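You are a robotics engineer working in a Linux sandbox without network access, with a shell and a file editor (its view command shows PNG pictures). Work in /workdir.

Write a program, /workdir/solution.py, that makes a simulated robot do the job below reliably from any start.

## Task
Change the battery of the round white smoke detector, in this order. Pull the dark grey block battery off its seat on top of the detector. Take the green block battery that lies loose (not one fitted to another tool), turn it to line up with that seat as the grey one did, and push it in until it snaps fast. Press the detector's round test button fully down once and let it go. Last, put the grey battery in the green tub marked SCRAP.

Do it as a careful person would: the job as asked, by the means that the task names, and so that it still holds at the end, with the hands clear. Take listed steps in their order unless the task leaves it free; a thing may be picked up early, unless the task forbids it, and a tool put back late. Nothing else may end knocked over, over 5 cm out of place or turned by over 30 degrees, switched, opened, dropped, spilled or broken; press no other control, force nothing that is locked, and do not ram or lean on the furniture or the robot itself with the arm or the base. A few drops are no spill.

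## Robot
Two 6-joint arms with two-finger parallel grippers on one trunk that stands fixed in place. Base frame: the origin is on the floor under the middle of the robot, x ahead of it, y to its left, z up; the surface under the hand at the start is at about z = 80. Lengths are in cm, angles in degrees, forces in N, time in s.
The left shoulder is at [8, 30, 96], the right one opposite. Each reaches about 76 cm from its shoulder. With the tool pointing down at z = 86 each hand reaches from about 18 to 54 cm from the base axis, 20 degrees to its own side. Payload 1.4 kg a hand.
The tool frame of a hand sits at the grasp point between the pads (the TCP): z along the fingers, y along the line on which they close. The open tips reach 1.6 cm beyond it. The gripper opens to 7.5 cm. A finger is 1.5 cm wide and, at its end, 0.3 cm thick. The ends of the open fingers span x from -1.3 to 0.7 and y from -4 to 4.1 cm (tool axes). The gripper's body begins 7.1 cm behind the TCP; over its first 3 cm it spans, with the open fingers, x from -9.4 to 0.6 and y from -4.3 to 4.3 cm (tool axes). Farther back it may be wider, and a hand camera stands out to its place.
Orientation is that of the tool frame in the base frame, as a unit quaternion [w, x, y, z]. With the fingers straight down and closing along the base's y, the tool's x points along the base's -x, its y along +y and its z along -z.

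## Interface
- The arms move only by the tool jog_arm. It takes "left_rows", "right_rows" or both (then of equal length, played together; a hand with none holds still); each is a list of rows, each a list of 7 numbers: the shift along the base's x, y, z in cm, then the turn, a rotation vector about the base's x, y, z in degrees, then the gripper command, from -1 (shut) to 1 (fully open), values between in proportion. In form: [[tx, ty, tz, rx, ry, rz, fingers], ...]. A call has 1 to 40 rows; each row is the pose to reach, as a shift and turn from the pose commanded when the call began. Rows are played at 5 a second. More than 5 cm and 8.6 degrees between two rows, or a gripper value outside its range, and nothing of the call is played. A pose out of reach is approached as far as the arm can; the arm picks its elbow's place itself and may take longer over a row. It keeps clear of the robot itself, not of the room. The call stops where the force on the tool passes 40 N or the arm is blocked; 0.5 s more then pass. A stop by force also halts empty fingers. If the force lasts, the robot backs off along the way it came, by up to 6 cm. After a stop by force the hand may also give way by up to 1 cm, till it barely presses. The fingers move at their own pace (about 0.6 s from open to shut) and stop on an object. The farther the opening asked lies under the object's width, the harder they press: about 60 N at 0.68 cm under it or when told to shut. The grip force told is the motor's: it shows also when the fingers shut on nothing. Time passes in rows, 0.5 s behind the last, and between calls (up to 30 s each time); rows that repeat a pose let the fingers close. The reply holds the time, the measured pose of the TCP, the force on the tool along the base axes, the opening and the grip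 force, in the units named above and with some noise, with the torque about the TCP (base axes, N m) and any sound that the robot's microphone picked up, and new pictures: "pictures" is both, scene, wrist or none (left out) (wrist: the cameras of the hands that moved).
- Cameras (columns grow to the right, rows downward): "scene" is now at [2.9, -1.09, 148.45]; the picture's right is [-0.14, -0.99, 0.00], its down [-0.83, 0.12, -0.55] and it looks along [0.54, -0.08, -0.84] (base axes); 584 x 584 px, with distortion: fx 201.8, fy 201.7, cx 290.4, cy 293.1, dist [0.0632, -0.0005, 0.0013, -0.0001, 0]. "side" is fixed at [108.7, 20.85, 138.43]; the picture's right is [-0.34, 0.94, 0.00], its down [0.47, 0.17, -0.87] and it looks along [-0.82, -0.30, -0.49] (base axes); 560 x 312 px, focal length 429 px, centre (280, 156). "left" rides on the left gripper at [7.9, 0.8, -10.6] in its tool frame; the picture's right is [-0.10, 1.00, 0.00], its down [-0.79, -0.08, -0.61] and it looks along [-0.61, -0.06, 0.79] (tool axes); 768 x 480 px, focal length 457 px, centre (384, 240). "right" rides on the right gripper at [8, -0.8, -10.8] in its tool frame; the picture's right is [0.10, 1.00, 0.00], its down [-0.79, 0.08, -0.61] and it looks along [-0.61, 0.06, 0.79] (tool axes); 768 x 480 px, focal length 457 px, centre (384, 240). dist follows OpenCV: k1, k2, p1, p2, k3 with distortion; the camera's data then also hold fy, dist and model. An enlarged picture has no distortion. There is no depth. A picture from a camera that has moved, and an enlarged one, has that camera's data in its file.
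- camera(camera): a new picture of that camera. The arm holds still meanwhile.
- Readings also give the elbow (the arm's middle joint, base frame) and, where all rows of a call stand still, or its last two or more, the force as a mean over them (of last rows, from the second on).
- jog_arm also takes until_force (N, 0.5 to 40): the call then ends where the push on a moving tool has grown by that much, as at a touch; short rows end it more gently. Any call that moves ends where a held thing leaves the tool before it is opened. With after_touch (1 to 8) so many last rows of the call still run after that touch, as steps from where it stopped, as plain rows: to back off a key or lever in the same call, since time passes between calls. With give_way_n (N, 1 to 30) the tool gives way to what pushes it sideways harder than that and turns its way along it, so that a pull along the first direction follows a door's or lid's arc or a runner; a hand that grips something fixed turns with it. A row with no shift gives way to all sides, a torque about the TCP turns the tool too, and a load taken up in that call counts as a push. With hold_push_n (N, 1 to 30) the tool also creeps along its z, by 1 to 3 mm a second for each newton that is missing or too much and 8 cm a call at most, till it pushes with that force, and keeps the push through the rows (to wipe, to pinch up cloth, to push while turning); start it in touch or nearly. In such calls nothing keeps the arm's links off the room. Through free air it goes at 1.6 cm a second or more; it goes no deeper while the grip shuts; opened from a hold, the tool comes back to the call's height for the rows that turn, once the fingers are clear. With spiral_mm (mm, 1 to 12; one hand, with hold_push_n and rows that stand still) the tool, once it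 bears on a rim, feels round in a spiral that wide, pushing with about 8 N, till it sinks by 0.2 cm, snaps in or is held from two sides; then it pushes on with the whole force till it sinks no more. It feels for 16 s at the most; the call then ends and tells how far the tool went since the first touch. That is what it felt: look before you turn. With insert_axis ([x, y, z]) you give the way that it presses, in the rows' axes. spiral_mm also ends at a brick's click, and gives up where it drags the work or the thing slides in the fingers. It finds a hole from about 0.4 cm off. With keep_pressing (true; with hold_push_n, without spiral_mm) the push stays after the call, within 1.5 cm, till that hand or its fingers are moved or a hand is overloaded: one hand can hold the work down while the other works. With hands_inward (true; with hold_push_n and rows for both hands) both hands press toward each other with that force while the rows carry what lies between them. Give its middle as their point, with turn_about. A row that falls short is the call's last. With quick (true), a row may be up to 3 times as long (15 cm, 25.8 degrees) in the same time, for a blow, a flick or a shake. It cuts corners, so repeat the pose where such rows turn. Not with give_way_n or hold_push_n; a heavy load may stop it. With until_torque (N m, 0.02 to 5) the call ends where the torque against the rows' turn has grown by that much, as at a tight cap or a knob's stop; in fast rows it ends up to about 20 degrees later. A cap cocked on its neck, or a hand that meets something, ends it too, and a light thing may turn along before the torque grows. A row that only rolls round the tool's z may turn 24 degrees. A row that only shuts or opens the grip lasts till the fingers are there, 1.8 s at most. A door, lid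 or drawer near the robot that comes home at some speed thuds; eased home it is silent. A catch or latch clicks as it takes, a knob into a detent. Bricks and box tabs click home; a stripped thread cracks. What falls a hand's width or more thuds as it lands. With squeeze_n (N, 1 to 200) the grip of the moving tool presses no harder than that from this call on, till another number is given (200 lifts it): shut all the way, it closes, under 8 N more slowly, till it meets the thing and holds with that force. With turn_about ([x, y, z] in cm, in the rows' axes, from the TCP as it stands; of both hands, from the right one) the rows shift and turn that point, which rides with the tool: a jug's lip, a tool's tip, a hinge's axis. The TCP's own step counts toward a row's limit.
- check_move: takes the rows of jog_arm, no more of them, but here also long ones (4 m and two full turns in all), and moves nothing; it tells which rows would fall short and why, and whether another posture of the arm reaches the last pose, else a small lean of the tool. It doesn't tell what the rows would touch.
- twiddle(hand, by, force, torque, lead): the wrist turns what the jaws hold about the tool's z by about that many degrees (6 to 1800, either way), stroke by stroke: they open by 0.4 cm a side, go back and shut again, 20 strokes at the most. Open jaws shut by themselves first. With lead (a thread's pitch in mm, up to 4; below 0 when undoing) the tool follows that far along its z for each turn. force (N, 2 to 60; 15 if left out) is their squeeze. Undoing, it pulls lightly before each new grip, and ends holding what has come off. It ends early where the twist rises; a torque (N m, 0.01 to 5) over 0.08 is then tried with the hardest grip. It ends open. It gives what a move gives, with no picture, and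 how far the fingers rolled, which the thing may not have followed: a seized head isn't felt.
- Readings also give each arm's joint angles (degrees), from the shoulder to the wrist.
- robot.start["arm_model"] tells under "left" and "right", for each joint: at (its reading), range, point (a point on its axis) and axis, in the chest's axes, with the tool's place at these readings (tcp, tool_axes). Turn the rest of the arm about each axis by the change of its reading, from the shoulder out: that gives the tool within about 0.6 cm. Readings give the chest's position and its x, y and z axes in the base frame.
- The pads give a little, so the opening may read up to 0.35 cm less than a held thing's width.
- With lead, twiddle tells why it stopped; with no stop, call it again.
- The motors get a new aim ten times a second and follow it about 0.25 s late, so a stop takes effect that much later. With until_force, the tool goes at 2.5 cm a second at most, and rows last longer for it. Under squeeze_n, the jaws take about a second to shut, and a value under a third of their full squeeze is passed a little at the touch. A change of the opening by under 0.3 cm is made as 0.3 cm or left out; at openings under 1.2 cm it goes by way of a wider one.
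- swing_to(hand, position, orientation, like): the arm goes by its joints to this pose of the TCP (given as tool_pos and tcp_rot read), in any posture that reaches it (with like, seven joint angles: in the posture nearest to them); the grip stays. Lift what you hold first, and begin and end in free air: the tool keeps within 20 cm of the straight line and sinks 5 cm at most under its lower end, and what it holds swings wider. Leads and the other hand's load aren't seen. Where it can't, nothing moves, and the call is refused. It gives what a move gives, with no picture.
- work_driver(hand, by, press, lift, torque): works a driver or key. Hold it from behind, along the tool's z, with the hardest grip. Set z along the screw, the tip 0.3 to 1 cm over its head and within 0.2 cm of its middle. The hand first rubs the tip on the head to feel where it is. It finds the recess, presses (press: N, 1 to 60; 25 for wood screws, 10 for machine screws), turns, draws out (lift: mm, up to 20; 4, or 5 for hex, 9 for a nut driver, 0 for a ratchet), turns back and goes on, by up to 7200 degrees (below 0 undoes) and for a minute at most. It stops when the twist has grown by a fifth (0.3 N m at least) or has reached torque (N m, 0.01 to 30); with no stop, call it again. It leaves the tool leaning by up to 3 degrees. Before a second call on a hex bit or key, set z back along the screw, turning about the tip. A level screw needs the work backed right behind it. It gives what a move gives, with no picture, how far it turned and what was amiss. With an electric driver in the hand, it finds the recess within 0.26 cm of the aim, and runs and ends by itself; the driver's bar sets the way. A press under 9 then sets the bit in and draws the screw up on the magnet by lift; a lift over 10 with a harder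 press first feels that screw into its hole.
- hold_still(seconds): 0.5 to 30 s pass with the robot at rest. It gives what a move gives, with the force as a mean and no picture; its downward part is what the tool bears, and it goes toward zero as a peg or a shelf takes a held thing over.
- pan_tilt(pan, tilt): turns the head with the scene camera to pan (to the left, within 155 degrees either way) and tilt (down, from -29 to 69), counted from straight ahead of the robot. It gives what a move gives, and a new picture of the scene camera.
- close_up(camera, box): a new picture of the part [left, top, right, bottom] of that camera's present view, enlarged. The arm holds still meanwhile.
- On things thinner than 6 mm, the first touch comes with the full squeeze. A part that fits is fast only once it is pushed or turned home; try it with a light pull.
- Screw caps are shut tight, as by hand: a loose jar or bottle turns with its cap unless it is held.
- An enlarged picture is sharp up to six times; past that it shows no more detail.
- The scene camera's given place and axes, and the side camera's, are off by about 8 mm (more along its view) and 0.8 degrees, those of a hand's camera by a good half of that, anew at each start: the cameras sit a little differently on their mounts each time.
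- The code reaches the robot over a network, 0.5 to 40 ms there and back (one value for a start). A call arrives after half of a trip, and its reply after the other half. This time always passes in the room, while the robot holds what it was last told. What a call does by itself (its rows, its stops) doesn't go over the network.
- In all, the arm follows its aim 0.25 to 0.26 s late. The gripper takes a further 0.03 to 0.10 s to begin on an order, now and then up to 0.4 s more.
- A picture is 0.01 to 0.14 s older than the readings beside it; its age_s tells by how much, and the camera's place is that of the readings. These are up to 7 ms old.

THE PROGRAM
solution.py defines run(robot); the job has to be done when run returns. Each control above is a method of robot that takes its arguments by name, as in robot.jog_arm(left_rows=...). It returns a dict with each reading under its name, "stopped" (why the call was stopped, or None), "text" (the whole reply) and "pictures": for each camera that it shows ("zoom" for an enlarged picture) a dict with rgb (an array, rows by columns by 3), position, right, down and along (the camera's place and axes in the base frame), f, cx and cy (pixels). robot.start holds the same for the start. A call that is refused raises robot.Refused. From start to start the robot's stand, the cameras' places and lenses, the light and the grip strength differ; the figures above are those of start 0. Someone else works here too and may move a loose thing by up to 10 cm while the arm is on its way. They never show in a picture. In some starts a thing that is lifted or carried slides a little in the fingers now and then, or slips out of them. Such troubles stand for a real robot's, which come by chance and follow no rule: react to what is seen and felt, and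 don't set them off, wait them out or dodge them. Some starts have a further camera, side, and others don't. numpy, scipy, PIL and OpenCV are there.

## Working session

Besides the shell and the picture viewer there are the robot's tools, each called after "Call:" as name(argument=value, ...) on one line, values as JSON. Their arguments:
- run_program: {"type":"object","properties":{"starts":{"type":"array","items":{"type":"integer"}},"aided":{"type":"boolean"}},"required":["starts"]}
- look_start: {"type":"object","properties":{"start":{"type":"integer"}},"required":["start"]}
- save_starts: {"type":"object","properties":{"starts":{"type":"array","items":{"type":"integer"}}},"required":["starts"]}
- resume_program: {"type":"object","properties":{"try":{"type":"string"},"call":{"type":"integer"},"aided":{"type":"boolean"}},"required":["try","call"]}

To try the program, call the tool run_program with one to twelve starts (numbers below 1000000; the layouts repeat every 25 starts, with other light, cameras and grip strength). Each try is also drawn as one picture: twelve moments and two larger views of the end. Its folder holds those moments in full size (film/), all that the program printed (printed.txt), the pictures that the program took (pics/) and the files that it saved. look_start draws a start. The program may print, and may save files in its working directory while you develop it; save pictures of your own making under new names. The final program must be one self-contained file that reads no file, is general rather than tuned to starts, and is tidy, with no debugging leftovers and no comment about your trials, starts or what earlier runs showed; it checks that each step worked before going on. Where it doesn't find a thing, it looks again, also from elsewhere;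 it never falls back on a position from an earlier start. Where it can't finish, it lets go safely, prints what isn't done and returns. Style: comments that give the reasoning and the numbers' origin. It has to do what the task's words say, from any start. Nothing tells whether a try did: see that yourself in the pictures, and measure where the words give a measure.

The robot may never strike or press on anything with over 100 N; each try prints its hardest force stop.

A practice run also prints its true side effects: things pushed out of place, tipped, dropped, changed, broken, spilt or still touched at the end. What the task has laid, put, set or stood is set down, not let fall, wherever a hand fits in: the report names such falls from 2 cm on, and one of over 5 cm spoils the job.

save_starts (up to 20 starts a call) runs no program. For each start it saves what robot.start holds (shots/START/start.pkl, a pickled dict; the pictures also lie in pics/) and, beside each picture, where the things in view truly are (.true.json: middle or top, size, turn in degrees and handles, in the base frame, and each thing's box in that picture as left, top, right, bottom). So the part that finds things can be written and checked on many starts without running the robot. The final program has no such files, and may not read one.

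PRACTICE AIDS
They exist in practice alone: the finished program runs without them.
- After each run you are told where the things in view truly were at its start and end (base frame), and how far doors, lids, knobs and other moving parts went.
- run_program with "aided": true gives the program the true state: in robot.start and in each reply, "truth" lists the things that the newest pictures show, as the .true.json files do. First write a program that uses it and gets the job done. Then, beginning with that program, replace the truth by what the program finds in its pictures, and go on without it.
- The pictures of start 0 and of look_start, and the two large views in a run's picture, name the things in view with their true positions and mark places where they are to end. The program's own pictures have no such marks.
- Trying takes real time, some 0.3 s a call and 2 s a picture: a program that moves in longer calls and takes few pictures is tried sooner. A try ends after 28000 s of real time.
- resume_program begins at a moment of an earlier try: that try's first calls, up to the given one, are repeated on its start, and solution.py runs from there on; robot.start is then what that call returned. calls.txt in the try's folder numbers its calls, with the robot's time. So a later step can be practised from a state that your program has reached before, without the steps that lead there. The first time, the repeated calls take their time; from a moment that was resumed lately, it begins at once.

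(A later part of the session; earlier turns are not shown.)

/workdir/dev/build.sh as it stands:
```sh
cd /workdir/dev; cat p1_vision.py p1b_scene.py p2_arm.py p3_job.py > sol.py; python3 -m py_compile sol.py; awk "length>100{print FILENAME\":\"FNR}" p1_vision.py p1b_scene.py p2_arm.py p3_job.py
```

```bash
cd /workdir; sed -n 1,320p dev/p3_job.py
```

```text
# -------------------------------------------------------------------------------------- grasps

# axis, sign: the battery's axis along which the fingers close; pitch: as in pitched().
Way = namedtuple("Way", "axis sign pitch")
HANDY = 22            # the pitch at which the arms reach farthest and the camera is well clear
PLAY = 1.4            # the fingers open this much wider than the battery: still clear of the button
# The hand's bulk beside its fingers: the underside of its body, and of its camera's case.
BULK = np.array([(x, y, -7.1) for x in range(-9, 2, 2) for y in range(-6, 7, 3)]
                + [(9.5, y, -9.0) for y in (-3, 0, 3)])


def pitched(pitch):
    """Fingers down, their tips swung ahead by this angle."""
    return turn(-pitch * LEFT) @ DOWN


def by_tip(tip, axes):
    return Pose(tip - TIP * axes[:, 2], axes)


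def bearing(tool):
    """Which way a hand faces, whatever its pitch; 0 is ahead."""
    return np.degrees(np.arctan2(-tool.R[0, 1], tool.R[1, 1]))


def both_fingers(opening):
    """Points down the fingers' backs and up their pads, in the tool's axes."""
    path = np.r_[FINGER_ROOT[:1], FINGER, FINGER_ROOT[2:]]
    points = np.linspace(path[:-1], path[1:], 8).reshape(-1, 3)
    return np.concatenate([finger_points(points, side, opening) for side in (-1, 1)])


def grasp_on(battery, way):
    """The tool's pose round a battery: the pads on its middle, the tips 4 mm off the ground."""
    across = way.sign * battery.R[:, way.axis]
    ahead = unit(np.cross(across, UP))
    lowest_corner = 0.6 * abs(np.sin(np.radians(way.pitch)))
    tip = (0.01 * way.pitch, 0, 0.4 + lowest_corner - extent(squared(battery, UP), UP))
    return (Pose(battery.p, np.c_[ahead, across, np.cross(ahead, across)])
            @ by_tip(np.array(tip), pitched(way.pitch)))


def ways_round(battery):
    """All grasps on a battery, handiest first: across its width, with the hand facing ahead."""
    ways = [Way(axis, sign, pitch) for axis in range(3) if abs(battery.R[2, axis]) < 0.6
            for sign in (1, -1) for pitch in (HANDY, 30, 40, 10, 0, -15, -30)]
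    return sorted(ways, key=lambda way: abs(bearing(grasp_on(battery, way)))
                  + 2 * abs(way.pitch - HANDY) + 30 * (way.axis == 0))


def roomiest(options, margin):
    """The first option that leaves the joints 5 degrees to spare, else the roomiest, else None."""
    chosen, most = None, -1
    for option in options:
        spare = margin(option)
        if spare >= 5:
            return option
        if spare > most:
            chosen, most = option, spare
    return chosen


def reachable(options, margin):
    chosen = roomiest(options, margin)
    if chosen is None:
        raise Setback("no posture of the arm reaches there")
    return chosen


# ----------------------------------------------------------------------------------------- job

PIN_FORCE = 14.0      # the battery holds with about 5 N, and has 2.6 times the pin's leverage
SNAP_FORCE = 20.0     # it snaps in at 12 to 15 N
BUTTON_FORCE = 10.0   # the button bottoms at under 5 N
RIM_LIFT = 10.0       # takes a battery over the tub's rim with 3 cm to spare
SETBACKS = 14
WORKPLACE = corners(np.array([16.0, 42.0, 1.0])) + (48, 0, BENCH)      # all that the arms reach


class Job:
    def __init__(self, robot):
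        self.link = Link(robot)
        self.arms = self.left, self.right = Arm(self.link, "left"), Arm(self.link, "right")
        self.head, self.scene = Head(self.link), Scene()
        self.front = None                      # the bench surely reaches this far toward the robot
        self.snapped = self.pressed = self.scrapped = False

    # Looking

    def survey(self):
        """Find everything anew with the head's camera, and what that misses with the hands'."""
        for arm in self.arms:
            self.retire(arm)
        wide = self.head.look(WORKPLACE)
        for thing in (DETECTOR, SCRAP, OLD, NEW):
            if not (self.scene.find(thing, wide, self.head.look)
                    or thing is OLD and self.peer_into_tub()
                    or any(self.seek(arm, thing) for arm in self.arms)):
                raise Setback(f"{thing.name} is not to be seen")
        for arm in self.arms:
            arm.aligned = False
        if self.front is None:                 # things are not stood at the very edge of a bench
            self.front = self.scene[DETECTOR].p[0] - RADIUS - 2.5

    def seek(self, arm, thing):
        """Look over an arm's half of the bench, from nearer and steeper than the head can."""
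        self.travel(arm, Pose((40, 20 * arm.side, BENCH + 20), pitched(0)))
        found = self.scene.find(thing, arm.look(WORKPLACE), arm.look)
        self.retire(arm)
        return found

    def peer_into_tub(self):
        """With the hand turned sideways, its camera sees all the floor and three of the rims."""
        arm = self.right
        poses = [level(self.scene[SCRAP].p, yaw) @ Pose((-6.5, 0, 9.5), pitched(pitch))
                 for yaw in (-90, 90, -60, 60) for pitch in (-10, -20)]
        self.travel(arm, reachable(poses, arm.margin))
        found = self.scene.find_in_tub(self.see_tub(arm))
        self.retire(arm)
        return found

    def see_detector(self, arm, around=None):
        """Find the detector; as it stands level, that also shows how the hand truly leans."""
        view, known = arm.look_past_load(around), self.scene[DETECTOR]
        for thing in BATTERIES:
            if thing is not arm.held and apart(self.scene[thing].p, known.p) < RADIUS:
                view.hide(self.scene[thing].points(corners(BATTERY + 0.2)))
        fit = locate(view, DETECTOR, known, ROUGH, 3.5)
        # Had it been turned by a slot or two, only its lamp and button would show that.
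        view = view.reduced(known.p, 1.5 * DETECTOR.detail)
        shares = [refine(view, DETECTOR, fit.pose @ level((0, 0, 0), yaw), NEAR).share
                  for yaw in (0, -30, -15, 15, 30)]
        if fit.share < GOOD or max(shares) > shares[0] + 0.05:
            raise Setback("the detector is not where it was")
        if arm.aligned:                        # from then on a change means that it was nudged
            known = level((*fit.pose.p[:2], BENCH), heading(fit.pose.R))
        arm.align(fit.pose, known)
        self.scene[DETECTOR] = known

    def see_tub(self, arm):
        """Find the tub, which stands level too; gives the view, set right by that."""
        view = arm.look_past_load()
        fit = locate(view, SCRAP, self.scene[SCRAP], (1.5, 1.5, 1, 3, 3, 3), 4)
        if fit.share < GOOD:
            raise Setback("the tub is not where it was")
        self.scene[SCRAP] = level((*fit.pose.p[:2], BENCH + TUB[2]), heading(fit.pose.R))
        arm.align(fit.pose, self.scene[SCRAP])
        view.camera = self.scene[SCRAP] @ fit.pose.inverse() @ view.camera
        return view

    def see_battery(self, arm, thing, spread, radius):
        view, known = arm.look(), self.scene[thing]
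        sought, in_tub = self.scene.masked(view, thing, known.p), self.scene.in_tub(known.p)
        if in_tub and not view.shows(view.project(known.p)):   # from low down the wall may hide it
            return
        fit = locate(view, sought, known, spread, radius)
        if fit.share < SURE:
            others = [locate(view, sought, known @ stance, TUMBLED, 3.5) for stance in STANCES]
            fit = best([fit._replace(share=fit.share + 0.08), *others])
        if fit.share < GOOD + 0.1 or not has_colour(view, thing, fit.pose):
            raise Setback(f"{thing.name} is not where it was")
        # Glare on its top can cost a battery its far edge, and so a few degrees of tilt.
        lying = squared(fit.pose, UP)
        seen = lying if np.linalg.norm((lying - fit.pose)[3:]) < 6 else fit.pose
        if in_tub:                             # too little of the rim shows here to steer by that
            seen = self.scene.grounded(view, thing, fit.pose)
            self.scene[SCRAP] = self.scene[SCRAP].shifted((seen.p - known.p) * [1, 1, 0])
        self.scene[thing] = seen
        if np.linalg.norm((seen - known)[3:]) > 12:
            self.scene.note(view, thing, seen)
            raise Surprise(f"{thing.name} lies at another angle")

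    # Moving with an empty hand

    def travel(self, arm, pose):
        """Up, across with open fingers, and down; their tips pass 2 cm over the tub's rim."""
        now, height = arm.pose(), BENCH + 11
        if now.p[2] < height - 1.5:
            arm.via(now.raised(height - now.p[2]))
        arm.opening = OPEN
        if pose.p[2] < height - 1.5:
            arm.via(pose.raised(height - pose.p[2]), 4)
        arm.go(pose, 3)

    def retire(self, arm):
        """Park a hand high and outside, where it hides nothing of the bench from the head."""
        park = level((33, 40 * arm.side, BENCH + 20), 10 * arm.side) @ Pose(R=pitched(10))
        if np.linalg.norm(park.p - arm.pose().p) > 5:
            self.travel(arm, park)

    def first_look(self, arm):
        """See the detector from behind and above, where its slots, lamp and button all show."""
        spot = self.scene[DETECTOR].p + (-5, 2 if arm is self.left else -4, TOP + 6)
        yaws = (0, -15, -30) if arm is self.left else (10, 25, 40)
        poses = [level(spot, yaw) @ Pose(R=pitched(pitch)) for yaw in yaws for pitch in (25, 35)]
        self.travel(arm, reachable(poses, arm.margin))
        self.see_detector(arm)

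    def call_up(self, arm):
        """Give one arm the bench to itself, with its readings checked."""
        self.retire(self.right if arm is self.left else self.left)
        if not arm.aligned:
            self.first_look(arm)

    # Handling a battery

    def room(self, arm, thing, battery, tool, lift=5.0):
        """What a hand round a battery has to spare, in degrees of the joints; 2 mm count as 5."""
        opening = 2 * extent(battery, tool.R[:, 1]) + PLAY
        hand = tool.points(np.r_[both_fingers(opening), BULK])
        if self.scene.in_tub(battery.p):
            gap = room_in_tub(self.scene[SCRAP].local(hand)).min() / 3     # it is seen from afar
        else:
            gap = min(self.scene.gap(hand, thing), hand[:, 2].min() - BENCH)
        return 25 * gap if gap < -0.1 else min(25 * gap, arm.margin(tool, lift=lift))

    def way_to_take(self, arm, thing, battery, among=None):
        def room(way):
            return self.room(arm, thing, battery, grasp_on(battery, way), lift=RIM_LIFT)

        return roomiest(among or ways_round(battery), room)

    def approach(self, arm, thing, way):
        """Come down to just over a battery with the fingers set, and take a last look."""
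        arm.opening = 2 * BATTERY[way.axis] + PLAY
        arm.settle(grasp_on(self.scene[thing], way).raised(2.2), 0.2, 1.5)
        self.see_battery(arm, thing, NEAR, 1.5)

    def close_on(self, arm, thing, way):
        width = 2 * BATTERY[way.axis]
        arm.settle(grasp_on(self.scene[thing], way), 0.12)
        grasp = squared(arm.pose().inverse() @ self.scene[thing], LEFT)
        arm.fingers(0.0)
        if not width - 0.45 < arm.width() < width + 0.2:       # the pads give up to 0.35 cm
            raise Setback(f"the fingers did not close properly on {thing.name}")
        arm.held, arm.grasp = thing, Pose(grasp.p * [1, 0, 1], grasp.R)    # the pads centre it

    def pick(self, arm, thing, way):
        self.call_up(arm)
        self.travel(arm, grasp_on(self.scene[thing], way).raised(4.5))
        self.see_battery(arm, thing, ROUGH, 3.5)
        self.approach(arm, thing, way)
        self.close_on(arm, thing, way)

    def carry(self, arm, battery):
        """Bring the held battery over a pose: low, in case it slips, and not over the button."""
        now = arm.load()
        step = (battery - now) * [1, 1, 0, 1, 1, 1]
        length = np.linalg.norm(step[:3]) + 1e-9
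        along = step[:3] / length
        beside = np.cross(UP, along) * np.sign(along[1])       # the side toward the robot
        to_button = self.scene[DETECTOR].points(BUTTON) - now.p
        path = [now, now + step]
        if 0 < to_button @ along < length and abs(to_button @ beside) < 3.7:
            shares = np.clip((to_button @ along + np.array([-2.5, 2.5])) / length, 0, 1)
            shift = (to_button @ beside + 3.7) * beside
            path[1:1] = [(now + share * step).shifted(shift) for share in shares]
        swept = np.concatenate([(start + share * (end - start)).points(corners(BATTERY))
                                for start, end in zip(path, path[1:])
                                for share in np.linspace(0, 1, 16)])
        # It may slide down by 1.5 cm in the fingers; the tub would be dragged along unfelt.
        clear = 3.0 if self.scene.in_tub(now.p) or self.scene.in_tub(battery.p) else 1.5
        lift = max(BENCH + clear - swept[:, 2].min(), 0)
        while self.scene.gap(swept + lift * UP, arm.held) < clear:
            lift += 0.2
        for waypoint in path[0 if lift > 0.3 else 1:-1]:
            arm.via(arm.holding(waypoint.raised(lift)), 1.5)
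        arm.go(arm.holding(path[-1].raised(lift)))

    def release(self, arm):
        """Open the fingers where they are, and lift them clear."""
        resting = arm.pose()
        self.scene[arm.held], arm.held = squared(arm.load(), UP), None
        arm.command(arm.reading().raised(-0.2))        # or the hand would drop as it lets go
        arm.fingers(min(arm.width() + PLAY, OPEN))
        arm.via(resting.raised(3), 1.0)

    def set_down(self, arm, battery):
        arm.touch_down(arm.holding(battery), doubt=1.5)
        self.release(arm)

    def turnings(self, thing, battery, tool):
        """How a grasp may turn a battery before letting go of it, each with a cost in degrees.

        The green one should end as the seat lies. If it is not top up, the hand can also swing
        it by 70 degrees about the pads, from where it tips onto its next face.
        """
        flat = squared(battery, UP)
        pivot = flat.R @ battery.R.T @ tool.R[:, 1]
        for roll in (0, 70, -70) if thing is NEW and flat.R[2, 2] < 0.5 else (0,):
            for yaw in range(-150, 151, 15):
                turned = Pose(R=turn(yaw * UP) @ turn(roll * pivot) @ flat.R)
                cost = 0.1 * (abs(roll) + abs(yaw))
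                if thing is NEW:
                    ahead, _, top = squared(turned, UP).R.T
                    cost += between(top, UP) + 1.2 * between(ahead, self.scene.seat().R[:, 0])
                if abs(bearing(tool) + yaw) < 120:             # the wrist turns no farther
                    yield cost, turned

    def free_place(self, arm, thing, grasp, turned):
        """Where this arm can lay a battery so turned, for the arm that needs it next; or None."""
        detector = self.scene[DETECTOR].p
        # The grey one waits between detector and tub, the green one where the left arm is freest.
        taker, liked = (self.right, (-1, -10, 0)) if thing is OLD else (self.left, (-8, 14, 0))
        points = [np.array([self.front + x, detector[1] + y, BENCH])
                  for x in range(0, 10, 3) for y in range(-16, 21, 3)]
        for point in sorted(points, key=lambda point: apart(point, detector + liked)):
            place = turned.shifted(point + extent(turned, UP) * UP)
            rest = squared(place, UP)
            if (self.scene.gap(point, thing) > 4.4
                    and self.room(arm, thing, place, place @ grasp.inverse()) > 4
                    and self.way_to_take(taker, thing, rest, ways_round(rest)[:4])):
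                return place
        return None

    def move_aside(self, thing):
        """Lay a battery on free bench; it is picked up first unless a hand holds it already."""
        holder = next((arm for arm in self.arms if arm.held), None)
```

```bash
cd /workdir; sed -n 321,620p dev/p3_job.py; cat dev/wrap.py dev/lg.sh dev/normal.py dev/exp_resume10.py dev/exp_drop.py
```

```text
        if holder:
            battery, grips = holder.load(), [(holder, None, holder.pose())]
        else:
            battery = self.scene[thing]
            grips = [(arm, way, grasp_on(battery, way))
                     for arm in self.arms for way in ways_round(battery)]
            grips = [grip for grip in grips if self.room(grip[0], thing, battery, grip[2]) > 2]
        plans = [(cost + 0.5 * rank, arm, way, tool.inverse() @ battery, turned)
                 for rank, (arm, way, tool) in enumerate(grips)
                 for cost, turned in self.turnings(thing, battery, tool)]
        for _, arm, way, grasp, turned in sorted(plans, key=lambda plan: plan[0]):
            place = self.free_place(arm, thing, grasp, turned)
            if place:
                break
        else:
            raise Setback(f"there is no way to lay {thing.name} aside")
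        if way:
            self.pick(arm, thing, way)
        self.carry(arm, place)
        self.set_down(arm, place)

    # Step 1: the old battery comes off

    def pin_detector(self):
        """Press the shut right fingers on the detector's top, clear of button and battery.

        They lean by 45 degrees to come in from the right, under and beside the left hand.
        """
        arm = self.right
        self.retire(self.left)
        self.first_look(arm)
        pins = [by_tip(np.array([-3.3, -0.5, TOP + 0.2]),
                       turn(45 * turn(azimuth * UP) @ -LEFT) @ turn(yaw * UP) @ DOWN)
                for azimuth, yaw in ((72, -5), (60, -5), (85, 5), (50, -15))]
        pin = reachable(pins, lambda pin: arm.margin(self.scene[DETECTOR] @ pin, PIN_FORCE))
        arm.opening = 0.0
        arm.go((self.scene[DETECTOR] @ pin).raised(5))
        arm.go((self.scene[DETECTOR] @ pin).raised(2), 1.5)
        self.see_detector(arm)
        arm.touch_down(self.scene[DETECTOR] @ pin)
        anchor = arm.reading()
        arm.push(anchor, PIN_FORCE)
        return anchor

    def pull_off(self, thing):
        """Pull a battery off the seat; it ends in the left hand, 2 cm over it."""
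        arm, scene = self.left, self.scene
        in_detector = scene[DETECTOR].inverse() @ scene[thing]
        way = reachable([Way(1, sign, pitch) for pitch in (25, 30, 35, 40, 15) for sign in (1, -1)],
                        lambda way: arm.margin(grasp_on(scene[thing], way), lift=3))
        pinned = self.pin_detector()
        self.first_look(arm)
        scene[thing] = scene[DETECTOR] @ in_detector
        self.approach(arm, thing, way)
        self.close_on(arm, thing, way)
        anchor, start = arm.reading(), arm.pose()
        self.link.sounds.clear()
        for pull in range(4, 17, 2):           # by small steps, as the hand leaps when it gives
            arm.push(anchor, -pull)
            if self.link.heard("pop") or arm.pose().p[2] > start.p[2] + 2:
                break
        else:
            raise Setback(f"{thing.name} does not come off")
        arm.go(start.raised(2.0))
        self.right.push(pinned, 0)
        self.right.via(self.right.pose().shifted((-1, -3, 4)))
        self.retire(self.right)
        self.right.aligned = False             # its readings were set right for a slanting hand

    def take_off_old(self):
        if self.scene.on_seat(OLD):
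            self.pull_off(OLD)
        if self.left.held or apart(self.scene[OLD].p, self.scene[DETECTOR].p) < RADIUS + 2:
            self.move_aside(OLD)

    # Step 2: the new battery goes on

    def way_to_fit(self):
        """A grasp that takes the green battery as it lies and also pushes it home; or None."""
        arm, battery, seat = self.left, self.scene[NEW], self.scene.seat()
        if between(battery.R[:, 2], UP) > 10:
            return None
        return roomiest(
            [Way(1, sign, pitch) for pitch in (HANDY, 30, 15, 40) for sign in (1, -1)],
            lambda way: min(self.room(arm, NEW, battery, grasp_on(battery, way)),
                            arm.margin(grasp_on(seat, way), SNAP_FORCE, lift=2)))

    def take_new(self):
        for _ in range(6):                     # after a tumble it may need two rolls and two turns
            way = self.way_to_fit()
            if way:
                return self.pick(self.left, NEW, way)
            self.move_aside(NEW)
            self.survey()
        raise Setback("the green battery cannot be turned to suit the seat")

    def miss(self, arm):
        """How the held battery lies against the seat, from close-ups of both."""
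        arm.see_load()
        body = corners(np.array([RADIUS, RADIUS, TOP / 2])) + TOP / 2 * UP
        self.see_detector(arm, self.scene[DETECTOR].points(body))
        return arm.load() - self.scene.seat()

    def push_home(self, arm):
        """Line the held battery up just over the seat, which grips within 4 mm, and push.

        The camera judges least well along its view, so further tries shift along the seat.
        """
        def over_seat(height):
            return arm.holding(self.scene.seat() @ Pose(((0, 0, -0.2, 0.2)[pushes % 4], 0, height)))

        self.miss(arm)
        pushes = 0
        for _ in range(9):
            arm.settle(over_seat(0.8), 0.1, 0.5)
            if self.miss(arm)[2] < 0.1 and pushes:             # the detector has come up with it
                return arm.touch_down(arm.holding(self.scene.seat()))
            arm.settle(over_seat(0.55), 0.08, 0.5)
            arm.go(over_seat(0.1), 0.3)
            miss = self.miss(arm)
            if np.linalg.norm(miss[:2]) < 0.3 + 0.05 * pushes and np.linalg.norm(miss[3:]) < 2.5:
                anchor, pushes = arm.reading(), pushes + 1
                self.link.sounds.clear()
                arm.push(anchor, SNAP_FORCE + pushes - 1)
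                arm.push(anchor, 1)
                if self.link.heard("snap"):
                    return None
        raise Setback("the green battery does not snap fast")

    def is_fitted(self):
        askew = np.linalg.norm((self.scene[NEW] - self.scene.seat())[3:])
        return self.snapped and self.scene.on_seat(NEW) and askew < 6

    def fit_new(self):
        arm = self.left
        if self.is_fitted():
            return
        self.take_off_old()
        if self.snapped and self.scene.on_seat(NEW):
            self.pull_off(NEW)
        else:
            self.take_new()
        self.snapped = False
        self.carry(arm, self.scene.seat())
        self.push_home(arm)
        self.snapped = True
        self.release(arm)
        self.see_detector(arm)
        self.scene[NEW] = self.scene.seat()
        self.see_battery(arm, NEW, NEAR, 1.5)
        if not self.is_fitted():
            raise Setback("the green battery does not sit in line with the seat")

    # Step 3: the test button

    def press_button(self):
        """One stroke from well above: the button is light, so any correction near it is a press."""
        arm, scene = self.left, self.scene
        if self.pressed:
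            return

        def on_button(axes):
            # The lower edge of the leaning tips goes on the button's middle.
            return Pose(scene[DETECTOR].points(BUTTON) - axes @ FINGER[3], axes)

        def is_down():
            self.see_detector(arm)
            tip = arm.pose().points(FINGER[3]) - scene[DETECTOR].points(BUTTON)
            return np.linalg.norm(tip[:2]) < 0.8 and tip[2] < -0.25    # it travels 4 mm

        self.call_up(arm)
        axes = reachable([turn(yaw * UP) @ pitched(pitch)
                          for yaw in (0, -20, 20, -40) for pitch in (25, 32, 40)],
                         lambda axes: arm.margin(on_button(axes), BUTTON_FORCE, lift=2))
        self.travel(arm, on_button(axes).shifted((-3, 0, 4.5)))
        self.see_detector(arm)
        arm.opening = 0.0
        arm.via(on_button(axes).raised(2.5))
        self.link.sounds.clear()
        try:
            arm.settle(on_button(axes).raised(1.7), 0.2)
            arm.go(on_button(axes), 0.5)
            anchor = arm.reading()
            for force in (BUTTON_FORCE, 1.5 * BUTTON_FORCE):
                arm.push(anchor, force)
                self.pressed = self.link.heard("click") or is_down()
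                if self.pressed:
                    break
            arm.push(anchor, 0)                # or the slanting aim would drag the detector along
            arm.via(on_button(axes).raised(4), 1.5)
        finally:
            self.pressed |= self.link.heard("click")           # whatever else, never a second time
        if not self.pressed:
            raise Setback("the button did not go down")

    # Step 4: the old battery goes in the tub

    def pick_from_tub(self, arm):
        """A battery that has slipped into the tub is taken up again, to be set down properly."""
        battery = self.scene[OLD]
        # Fingers that lean back tend to come down on the other scrap with their broad fronts.
        upright = [way for way in ways_round(battery) if way.pitch >= 0]
        way = self.way_to_take(arm, OLD, battery, upright) or self.way_to_take(arm, OLD, battery)
        if not way:
            raise Setback("the grey battery fell into the tub, where the fingers cannot get at it")
        self.travel(arm, grasp_on(battery, way) @ Pose((-1.5, 0, -9)))
        self.see_battery(arm, OLD, ROUGH, 2)
        arm.opening = 2 * BATTERY[way.axis] + PLAY
        arm.settle(grasp_on(self.scene[OLD], way).raised(7.5), 0.2)    # the tips just over the rim
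        self.approach(arm, OLD, way)
        self.close_on(arm, OLD, way)

    def scrap_old(self):
        arm, scene = self.right, self.scene
        self.scrapped &= scene.in_tub(scene[OLD].p)
        if self.scrapped:
            return
        if scene.in_tub(scene[OLD].p):
            self.pick_from_tub(arm)
        else:
            if not self.way_to_take(arm, OLD, scene[OLD]):
                self.move_aside(OLD)
            self.pick(arm, OLD, self.way_to_take(arm, OLD, scene[OLD]))
        # In the tub's axes, on the middle of its floor. A lower camera would meet the rim.
        poses = [Pose(R=turn(yaw * UP) @ pitched(HANDY) @ arm.grasp.R)
                 for yaw in (0, 20, -20, 45, -45, 90, -90)]
        lying = reachable([pose.raised(TUB_FLOOR - TUB[2] + extent(pose, UP)) for pose in poses],
                          lambda pose: arm.margin(arm.holding(scene[SCRAP] @ pose), lift=RIM_LIFT))
        self.carry(arm, scene[SCRAP] @ lying.shifted(AHEAD))
        view = self.see_tub(arm)
        fingers = arm.holding(lying).points(both_fingers(arm.width() + PLAY))
        place = scene[SCRAP] @ lying.shifted(scene.free_floor(view, lying, fingers))
        over = arm.holding(place.raised(8.5))
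        arm.via(over, 2)
        self.set_down(arm, place)
        self.scrapped = True
        arm.via(over)
        arm.via(Pose(over.p + (-3, 0, 2), pitched(10)))        # from here the camera sees that spot
        if scene.grey_in_tub(self.see_tub(arm)) is None:
            raise Setback("the grey battery does not show in the tub")

    # The whole

    def let_go(self):
        """Take any push off, and put a held battery back where it came from."""
        for arm in self.arms:
            if np.linalg.norm(arm.aim.p - arm.reading().p) > 1.5:
                arm.command(arm.reading())
        for arm in self.arms:
            if not arm.held:
                if arm.opening == 0 and arm.width() > 1:
                    arm.fingers(min(arm.width() + PLAY, OPEN))
            elif np.linalg.norm(self.scene[arm.held].p - arm.load().p) < 0.5:
                self.release(arm)
            else:
                self.carry(arm, self.scene[arm.held])
                self.set_down(arm, self.scene[arm.held])

    def work(self):
        steps = [("pull off the grey battery", self.take_off_old),
                 ("snap in the green battery", self.fit_new),
                 ("press the test button", self.press_button),
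                 ("put the grey battery in the tub", self.scrap_old)]
        surveyed, setbacks = False, 0
        while steps and setbacks < SETBACKS:
            try:
                self.let_go()
                if not surveyed:
                    self.survey()
                    surveyed = True
                steps[0][1]()
                print("done:", steps.pop(0)[0])
            except (Setback, ValueError, cv2.error) as setback:    # the last two: a useless picture
                print("setback:", setback)
                surveyed, setbacks = surveyed and isinstance(setback, Surprise), setbacks + 1
        try:
            self.let_go()
            for arm in self.arms:
                self.retire(arm)
        except Setback as setback:
            print("setback:", setback)
        for name, _ in steps:
            print("NOT DONE:", name)


def run(robot):
    Job(robot).work()
"""dev wrapper: logs to log.txt, saves overlays"""
import sys, time, traceback, pickle, os; sys.path.insert(0,'/workdir/dev')
import numpy as np, cv2, sol as S, dbg
np.set_printoptions(precision=2,suppress=True,linewidth=220)
TM={}; LOG=None; N=[0]; J=[None]; T={}; CALLS=[0]; LINK=[None]; KEEP=[]
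def log(*a): print(*a,file=LOG,flush=True)
def hook(cls,name,after=None,before=None):
    f=getattr(cls,name)
    def g(*a,**k):
        if before: before(*a,**k)
        r=f(*a,**k)
        if after: after(r,*a,**k)
        return r
    setattr(cls,name,g)
def clock(): return f"[{CALLS[0]} t{LINK[0].readings['clock'] if LINK[0] else 0:.0f}]"
def on_call(r,self,control,**k):
    LINK[0]=self
    CALLS[0]+=1; TM[control]=TM.get(control,0)+time.time()-TM['t']; TM['n'+control]=TM.get('n'+control,0)+1
    for t in r.get('truth',[]) or []: T[t['name']]=t
    for n in ('left','right'):
        if n+'_rows' in k and n+'_joint angles' in r and r[n+'_joint angles'][3]<42: log(clock(),'    elbow',n,r[n+'_joint angles'][3],r[n+'_tool_pos'],len(k[n+'_rows']))
    for l in r.get('text','').split('\n'):
        if l.startswith('heard'): log(clock(),l)
    if r.get('stopped'): log(clock(),'STOPPED',r['stopped'])
def tr(n):
    t=T.get(n); return f"{t['centre']} y{t['yaw']} t{t['tilt']}" if t else ''
NAMES={'the smoke detector':'smoke detector','the grey battery':'grey block battery','the green battery':'green block battery','the scrap tub':'green offcut tub'}
def save(view,thing,pose):
    N[0]+=1; cv2.imwrite(f'o{N[0]:03d}.jpg',dbg.overlay(S,view,[(thing,pose)])); return f'o{N[0]:03d}'
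def ps(p): return f"{p.p} {S.angles(p.R).round(1)}"
def on_locate(r,view,thing,guess,spread,radius): log(clock(),'  locate',thing.name[4:],f'{r.share:.2f}/{r.shown:.2f}',ps(r.pose),'d',(r.pose-guess).round(1),'| true',tr(NAMES[thing.name]),save(view,thing,r.pose))
def on_above(r,self,view,thing,point): log(clock(),'  above',thing.name[4:],f'{r.share:.2f}/{r.shown:.2f}',ps(r.pose),'| true',tr(NAMES[thing.name]),save(view,thing,r.pose))
def on_arm(tag):
    def f(r,arm,*a,**k):
        tgt=a[0] if a and isinstance(a[0],S.Pose) else None
        e='' if tgt is None else ((arm.reading()-tgt) if tag=='push' else (arm.pose()-tgt))
        log(clock(),'  ',tag,arm.name[0],[x for x in a if np.isscalar(x)],arm.pose().p,'err',e,'F',arm.link.readings[arm.name+'_contact_force'],'w',arm.width())
    return f
def on_miss(r,job,arm):
    g,d=T.get('green block battery'),T.get('smoke detector'); t=''
    if g and d:
        D=S.level(d['centre'],d['yaw']); tm=D.local(np.array(g['centre']))-[0,2,3.95-(d['centre'][2]-80)]
        t=f"true {D.R@tm} yaw {g['yaw']-d['yaw']:.1f} tilt {g['tilt']}"
    log(clock(),'  MISS',r,t)
def show(x):
    if isinstance(x,S.Pose): return ps(x)
    if isinstance(x,S.Way): return tuple(x)
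    return getattr(x,'name',None) or x
STEPS=('survey','pin_detector','pull_off','move_aside','take_new','push_home','fit_new','press_button','scrap_old','pick','close_on','pick_from_tub','peer_into_tub','seek','carry','release','let_go')
def install():
    hook(S.Link,'call',on_call,lambda *a,**k: TM.__setitem__('t',time.time())); hook(S,'locate',on_locate); hook(S.Scene,'fit_near',on_above)
    for n in ('settle','touch_down','push','fingers'): hook(S.Arm,n,on_arm(n))
    f0=S.Arm.settle
    def st(arm,pose,*a,**k):
        try: return f0(arm,pose,*a,**k)
        except S.Setback:
            log(clock(),'   FAILED settle',arm.name[0],arm.pose().p,'err',arm.pose()-pose,'F',arm.link.readings[arm.name+'_contact_force']); raise
    S.Arm.settle=st
    hook(S.Arm,'take_in',lambda r,a,p: a.width()>7.4 and log(clock(),'  mount',a.name,f'{a.mount.share:.2f}',ps(a.mount.pose)))
    hook(S.Arm,'align',lambda r,a,*x: log(clock(),'    align',a.name,a.offset,S.angles(a.twist).round(1)))
    hook(S.Scene,'oriented',lambda r,s,v,b: log(clock(),'    oriented',ps(r)))
    hook(S.Scene,'find_in_tub',lambda r,s,v: log(clock(),'    find_in_tub',r,s[S.OLD].p if r else '',tr('grey block battery')))
    hook(S.Scene,'free_floor',lambda r,*a: log(clock(),'    free_floor',r))
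    hook(S.Job,'miss',on_miss)
    hook(S.Job,'__init__',before=lambda j,r: J.__setitem__(0,j))
    for n in STEPS: hook(S.Job,n,before=lambda j,*a,n=n,**k: log(clock(),n,[show(x) for x in a]))
    S.print=lambda *a: (print(*a),log(clock(),'>>',*a))
def run(robot,main=None):
    global LOG
    LOG=open('log.txt','w'); install(); t=time.time()
    try: (main or S.run)(robot)
    except Exception:
        log(traceback.format_exc()); raise
    finally: log(clock(),'END real',round(time.time()-t),{k:round(v) for k,v in TM.items() if k!='t'})

def resumed(robot,start,opening=(7.5,7.5),mounts=None):
    """a Job on a resumed try"""
    s0=pickle.load(open(f'/workdir/shots/{start}/start.pkl','rb'))
    st=dict(robot.start)
    if 'left_tool_pos' not in st: st=dict(robot.hold_still(seconds=0.5))
    class Fake:
        def __getattr__(s,n): return s0 if n=='start' else getattr(robot,n)
    j=S.Job(Fake())
    j.link.readings={**s0,**st}
    for arm,o in zip(j.arms,opening): arm.aim=arm.reading(); arm.opening=o
    return j
#!/bin/sh
# lg.sh run [from] [n] : condensed log
grep -v -e mount -e let_go -e 'above' -e '] fit_new' -e '] press_button' -e oriented -e 'locate grey battery 0.[0-7].*\[6[67]' /workdir/runs/$1/log.txt | sed 's/ battery//; s/  */ /g' | cut -c1-${4:-190} | tail -n +${2:-1} | head -${3:-50}
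import sys; sys.path.insert(0,'/workdir/dev')
from wrap import run, S
S.SETBACKS=6
import sys; sys.path.insert(0,'/workdir/dev')
import wrap, numpy as np
from wrap import S
S.SETBACKS=5
def main(robot):
    j=wrap.resumed(robot,10,(7.5,0)); arm=j.right
    arm.offset=np.array([0.95,-0.93,-0.97]); arm.twist=S.turn(np.array([-6.4,1.1,-1.]))
    j.snapped=j.pressed=True
    j.scene[S.OLD]=S.level((43.5,-4.8,80.85))
    j.work()
def run(robot): wrap.run(robot,main)
import sys; sys.path.insert(0,'/workdir/dev')
import wrap, numpy as np
from wrap import S
LIFT=10.0
def main(robot):
    j=wrap.resumed(robot,9,(7.5,0)); arm=j.right
    arm.command(arm.aim.raised(1.5))
    def truth():
        arm.look(); t=wrap.T['grey block battery']; print(t['centre'],t['yaw'],t['tilt']); return S.level(t['centre'],t['yaw'])
    b0=truth(); grasp=b0.inverse()@arm.pose()
    arm.go(arm.pose().raised(10).shifted((-0.3,0,0))); truth(); arm.fingers(4.2); arm.fingers(4.2); b1=truth()
    if b1.R[0,0]<0: b1=b1@S.level((0,0,0),180)
    g=b1@grasp
    arm.settle(g.raised(2.5),0.2); arm.settle(g,0.15); arm.fingers(0); print('w',arm.width())
    arm.go(g.raised(LIFT+0.3)); truth()
    arm.touch_down(g,0.3); truth()
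    arm.command(arm.reading().raised(-0.2)); arm.fingers(arm.width()+1.4); arm.go(g.raised(10)); truth(); j.retire(arm)
def run(robot): wrap.run(robot,main)
```

```bash
cd /workdir; ls runs | tail -15; grep -n -e '>>' -e STOPPED runs/041_start4/log.txt; echo; grep -h elbow runs/041_*/log.txt | awk '{print $4,$5}' | sort -k2 -n | head -20; for r in runs/041_*; do tail -1 $r/log.txt | cut -c1-120; done
```

```text
034_start17
034_start18
034_start4
035_start4
036_start4
037_start4
038_start4
039_start4
040_start4
041_start19
041_start20
041_start21
041_start22
041_start24
041_start4
38:[58 t75] >> done: pull off the grey battery
74:[88 t108] >> done: snap in the green battery
84:[97 t120] >> done: press the test button
98:[108 t136] >> setback: the grey battery is not where it was
135:[144 t189] >> done: put the grey battery in the tub

right 24.3
right 31.1
left 31.8
left 32.9
right 33.8
right 34.5
right 37.7
right 38.0
left 38.1
left 38.2
right 38.7
left 40.2
[134 t177] END real 449 {'pan_tilt': 3, 'npan_tilt': 1, 'jog_arm': 375, 'njog_arm': 104, 'close_up': 32, 'nclose_up': 15
[134 t184] END real 460 {'pan_tilt': 3, 'npan_tilt': 1, 'jog_arm': 383, 'njog_arm': 104, 'close_up': 33, 'nclose_up': 15
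[129 t171] END real 440 {'pan_tilt': 5, 'npan_tilt': 1, 'jog_arm': 366, 'njog_arm': 103, 'close_up': 27, 'nclose_up': 11
[127 t158] END real 400 {'pan_tilt': 4, 'npan_tilt': 1, 'jog_arm': 334, 'njog_arm': 101, 'close_up': 24, 'nclose_up': 11
[136 t178] END real 450 {'pan_tilt': 4, 'npan_tilt': 1, 'jog_arm': 382, 'njog_arm': 110, 'close_up': 24, 'nclose_up': 11
[145 t195] END real 481 {'pan_tilt': 3, 'npan_tilt': 1, 'jog_arm': 387, 'njog_arm': 110, 'close_up': 38, 'nclose_up': 17
```

```bash
cd /workdir; sed -n 84,137p runs/041_start4/log.txt | sed 's/ battery//; s/  */ /g' | cut -c1-200
```

```text
[97 t120] >> done: press the test button
[97 t120] let_go []
[97 t120] scrap_old []
[97 t120] pick ['right', 'the grey', (1, 1, 30)]
[102 t130] mount right 0.98 [-0.24 -0.02 0.51] [0.2 0. 0.1]
[102 t130] locate smoke detector 0.89/0.89 [48.82 10.2 80.25] [-0.5 -1.8 0.4] d [ 0.1 -0.2 0.3 -0.5 -1.8 -0.8] | true [49.9, 10.2, 81.5] y0.0 t0 o020
[102 t130] align right [-1.89 1.66 0.97] [ 2.2 -4.5 2.2]
[106 t134] mount right 0.98 [-0.24 -0.02 0.51] [0.2 0. 0.1]
[106 t134] locate grey 0.99/0.96 [47.16 0.53 80.8 ] [-0. 0.2 0.5] d [ 0.1 0.1 -0.4 -0. 0.2 -0. ] | true [48.5, 0.3, 80.8] y0.0 t0 o021
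[107 t136] settle r [0.2, 1.5] [46.63 0.62 84.2 ] err [-0.04 0.09 -0.01 -0.11 -0.01 0.01] F [0.6, 0.3, 1.9] w 3.96
[108 t136] locate grey 0.07/1.00 [47.19 0.24 80.78] [-0.1 -0. 0.9] d [ 0. -0.3 -0. -0.1 -0. 0.5] | true [42.5, 3.9, 80.8] y6.0 t0 o022
[108 t136] locate grey 0.40/0.84 [44.23 4.11 79.1 ] [ 1.4 16.8 13.5] d [-2.9 3.6 -1.7 1.4 16.8 13. ] | true [42.5, 3.9, 80.8] y6.0 t0 o023
[108 t136] locate grey 0.00/0.00 [49.69 3.79 85.02] [93.7 12.6 8.4] d [ 2.5 3.3 4.2 4.1 2.7 12.8] | true [42.5, 3.9, 80.8] y6.0 t0 o024
[108 t136] locate grey 0.00/0.00 [49.66 4.17 85.27] [-7.7 91.4 15.1] d [ 2.5 3.6 4.5 4.7 2. 14. ] | true [42.5, 3.9, 80.8] y6.0 t0 o025
[108 t136] >> setback: the grey is not where it was
[108 t136] let_go []
[108 t136] survey []
[112 t142] above smoke detector 0.88/1.00 [48.76 10.12 80. ] [0. 0. 0.3] | true [49.9, 10.2, 81.5] y0.0 t0 o026
[113 t142] above scrap tub 1.00/1.00 [ 50.73 -17.02 83.5 ] [0. 0. 0.1] | true [52.0, -18.0, 83.5] y-90.0 t0 o027
[114 t142] above grey 0.33/1.00 [48.1 3.41 82.3 ] [ 37.5 84.2 -37.5] | true [42.5, 3.9, 80.8] y6.0 t0 o028
[115 t142] above grey 1.00/1.00 [41.7 4.08 80.85] [ 0. -0. 6.1] | true [42.5, 3.9, 80.8] y6.0 t0 o029
[116 t142] above green 1.00/1.00 [48.76 12.04 83.85] [ 0. 0. -0.5] | true [49.9, 12.2, 83.9] y0.0 t0 o030
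[116 t142] oriented [48.76 12.04 83.85] [ 0. 0. -0.5]
[116 t142] scrap_old []
[116 t142] pick ['right', 'the grey', (1, 1, 22)]
[117 t152] elbow right 33.8 [45.65, 4.46, 90.32] 30
[119 t154] mount right 0.98 [-0.24 -0.02 0.51] [0.2 0. 0.1]
[119 t154] locate smoke detector 0.89/0.91 [48.61 10.53 80.34] [-0.1 0. 1.1] d [-0.2 0.4 0.3 -0.1 0. 0.7] | true [49.9, 10.2, 81.5] y0.0 t0 o031
[119 t154] align right [-1.79 1.29 0.61] [ 2.3 -4.5 1.4]
[120 t157] elbow right 34.5 [45.68, 4.52, 90.23] 7
[123 t161] mount right 0.98 [-0.24 -0.02 0.51] [0.2 0. 0.1]
[123 t161] locate grey 0.95/1.00 [41.26 3.75 80.89] [-0.1 -1.2 5.9] d [-0.4 -0.3 0. -0. -1.2 -0.3] | true [42.5, 3.9, 80.8] y6.0 t0 o032
[124 t162] settle r [0.2, 1.5] [40.84 3.7 84.25] err [-0.05 -0.02 -0.07 -0. 0.25 0.07] F [1.4, 0.2, 2.2] w 3.96
[125 t162] locate grey 0.80/1.00 [41.31 3.7 80.82] [-0.3 -0. 5.7] d [ 0. -0.1 -0.1 -0.3 -0. -0.1] | true [42.5, 3.9, 80.8] y6.0 t0 o033
[125 t162] locate grey 0.80/1.00 [41.31 3.69 80.82] [-0.8 0. 5.6] d [ 0.1 -0.1 -0.1 -0.8 -0. -0.3] | true [42.5, 3.9, 80.8] y6.0 t0 o034
[125 t162] locate grey 0.52/1.00 [40.45 3.79 82.07] [96.2 11. -2.4] d [-0.8 0. 1.2 6. 8.7 -0.4] | true [42.5, 3.9, 80.8] y6.0 t0 o035
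[125 t162] locate grey 0.60/1.00 [41.12 3.66 80.6 ] [-6.1 83.5 3.1] d [-0.1 -0.1 -0.3 -1.6 -6.5 0.1] | true [42.5, 3.9, 80.8] y6.0 t0 o036
[125 t162] close_on ['right', 'the grey', (1, 1, 22)]
[126 t164] settle r [0.12] [40.86 3.61 81.94] err [-0.08 -0.05 -0.11 -0.15 0.25 -0.17] F [0.3, 0.1, 1.3] w 3.96
[127 t166] fingers r [0.0] [40.86 3.65 81.92] err F [-2.9, -2.6, 1.6] w 2.52
[127 t166] carry ['right', '[ 51.73 -17.02 81.16] [ 0. -0.3 0.1]']
[130 t171] locate scrap tub 1.00/0.49 [ 50.41 -17.08 83.43] [ 2. 0.6 -0.5] d [-0.3 -0.1 -0.1 2. 0.6 -0.6] | true [52.0, -18.0, 83.5] y-90.0 t0 o037
[130 t171] align right [-1.88 1.58 0.68] [ 0.3 -5.1 1.5]
[130 t171] free_floor [ 3.3 -0.3 -0. ]
[132 t175] settle r [0.15] [ 53.22 -17.51 84.63] err [-0.03 -0.11 0.15 0.17 -0.22 -0.03] F [3.4, 1.2, 1.3] w 2.52
[138 t180] touch_down r [] [ 53.09 -17.39 82.23] err [-0.16 0.01 -0.05 -0.31 0.59 -0.03] F [2.4, 0.6, 3.7] w 2.52
[138 t180] release ['right']
[140 t182] fingers r [3.92] [ 53.1 -17.41 82.15] err F [1.8, 0.3, 0.4] w 3.92
[143 t189] elbow right 31.1 [51.18, -19.24, 91.88] 12
[144 t189] locate scrap tub 1.00/0.52 [ 50.99 -16.9 84.26] [-0.1 0.6 -0.4] d [ 0.6 0.2 0.8 -0.1 0.6 0.1] | true [52.0, -18.0, 83.5] y-90.0 t0 o038
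[144 t189] align right [-1.97 1.57 -0.1 ] [ 0.4 -5.7 1.5]
[144 t189] >> done: put the grey in the tub
[144 t189] let_go []
[145 t195] END real 481 {'pan_tilt': 3, 'npan_tilt': 1, 'jog_arm': 387, 'njog_arm': 110, 'close_up': 38, 'nclose_up': 17, 'camera': 28, 'ncamera': 17}
```

```bash
cd /workdir; sh dev/build.sh; cp dev/sol.py solution.py; cp dev/sol.py dev/sol_v3.py; python3 -c "import ast;ast.parse(open('solution.py').read())"
```

```text
(no output)
```

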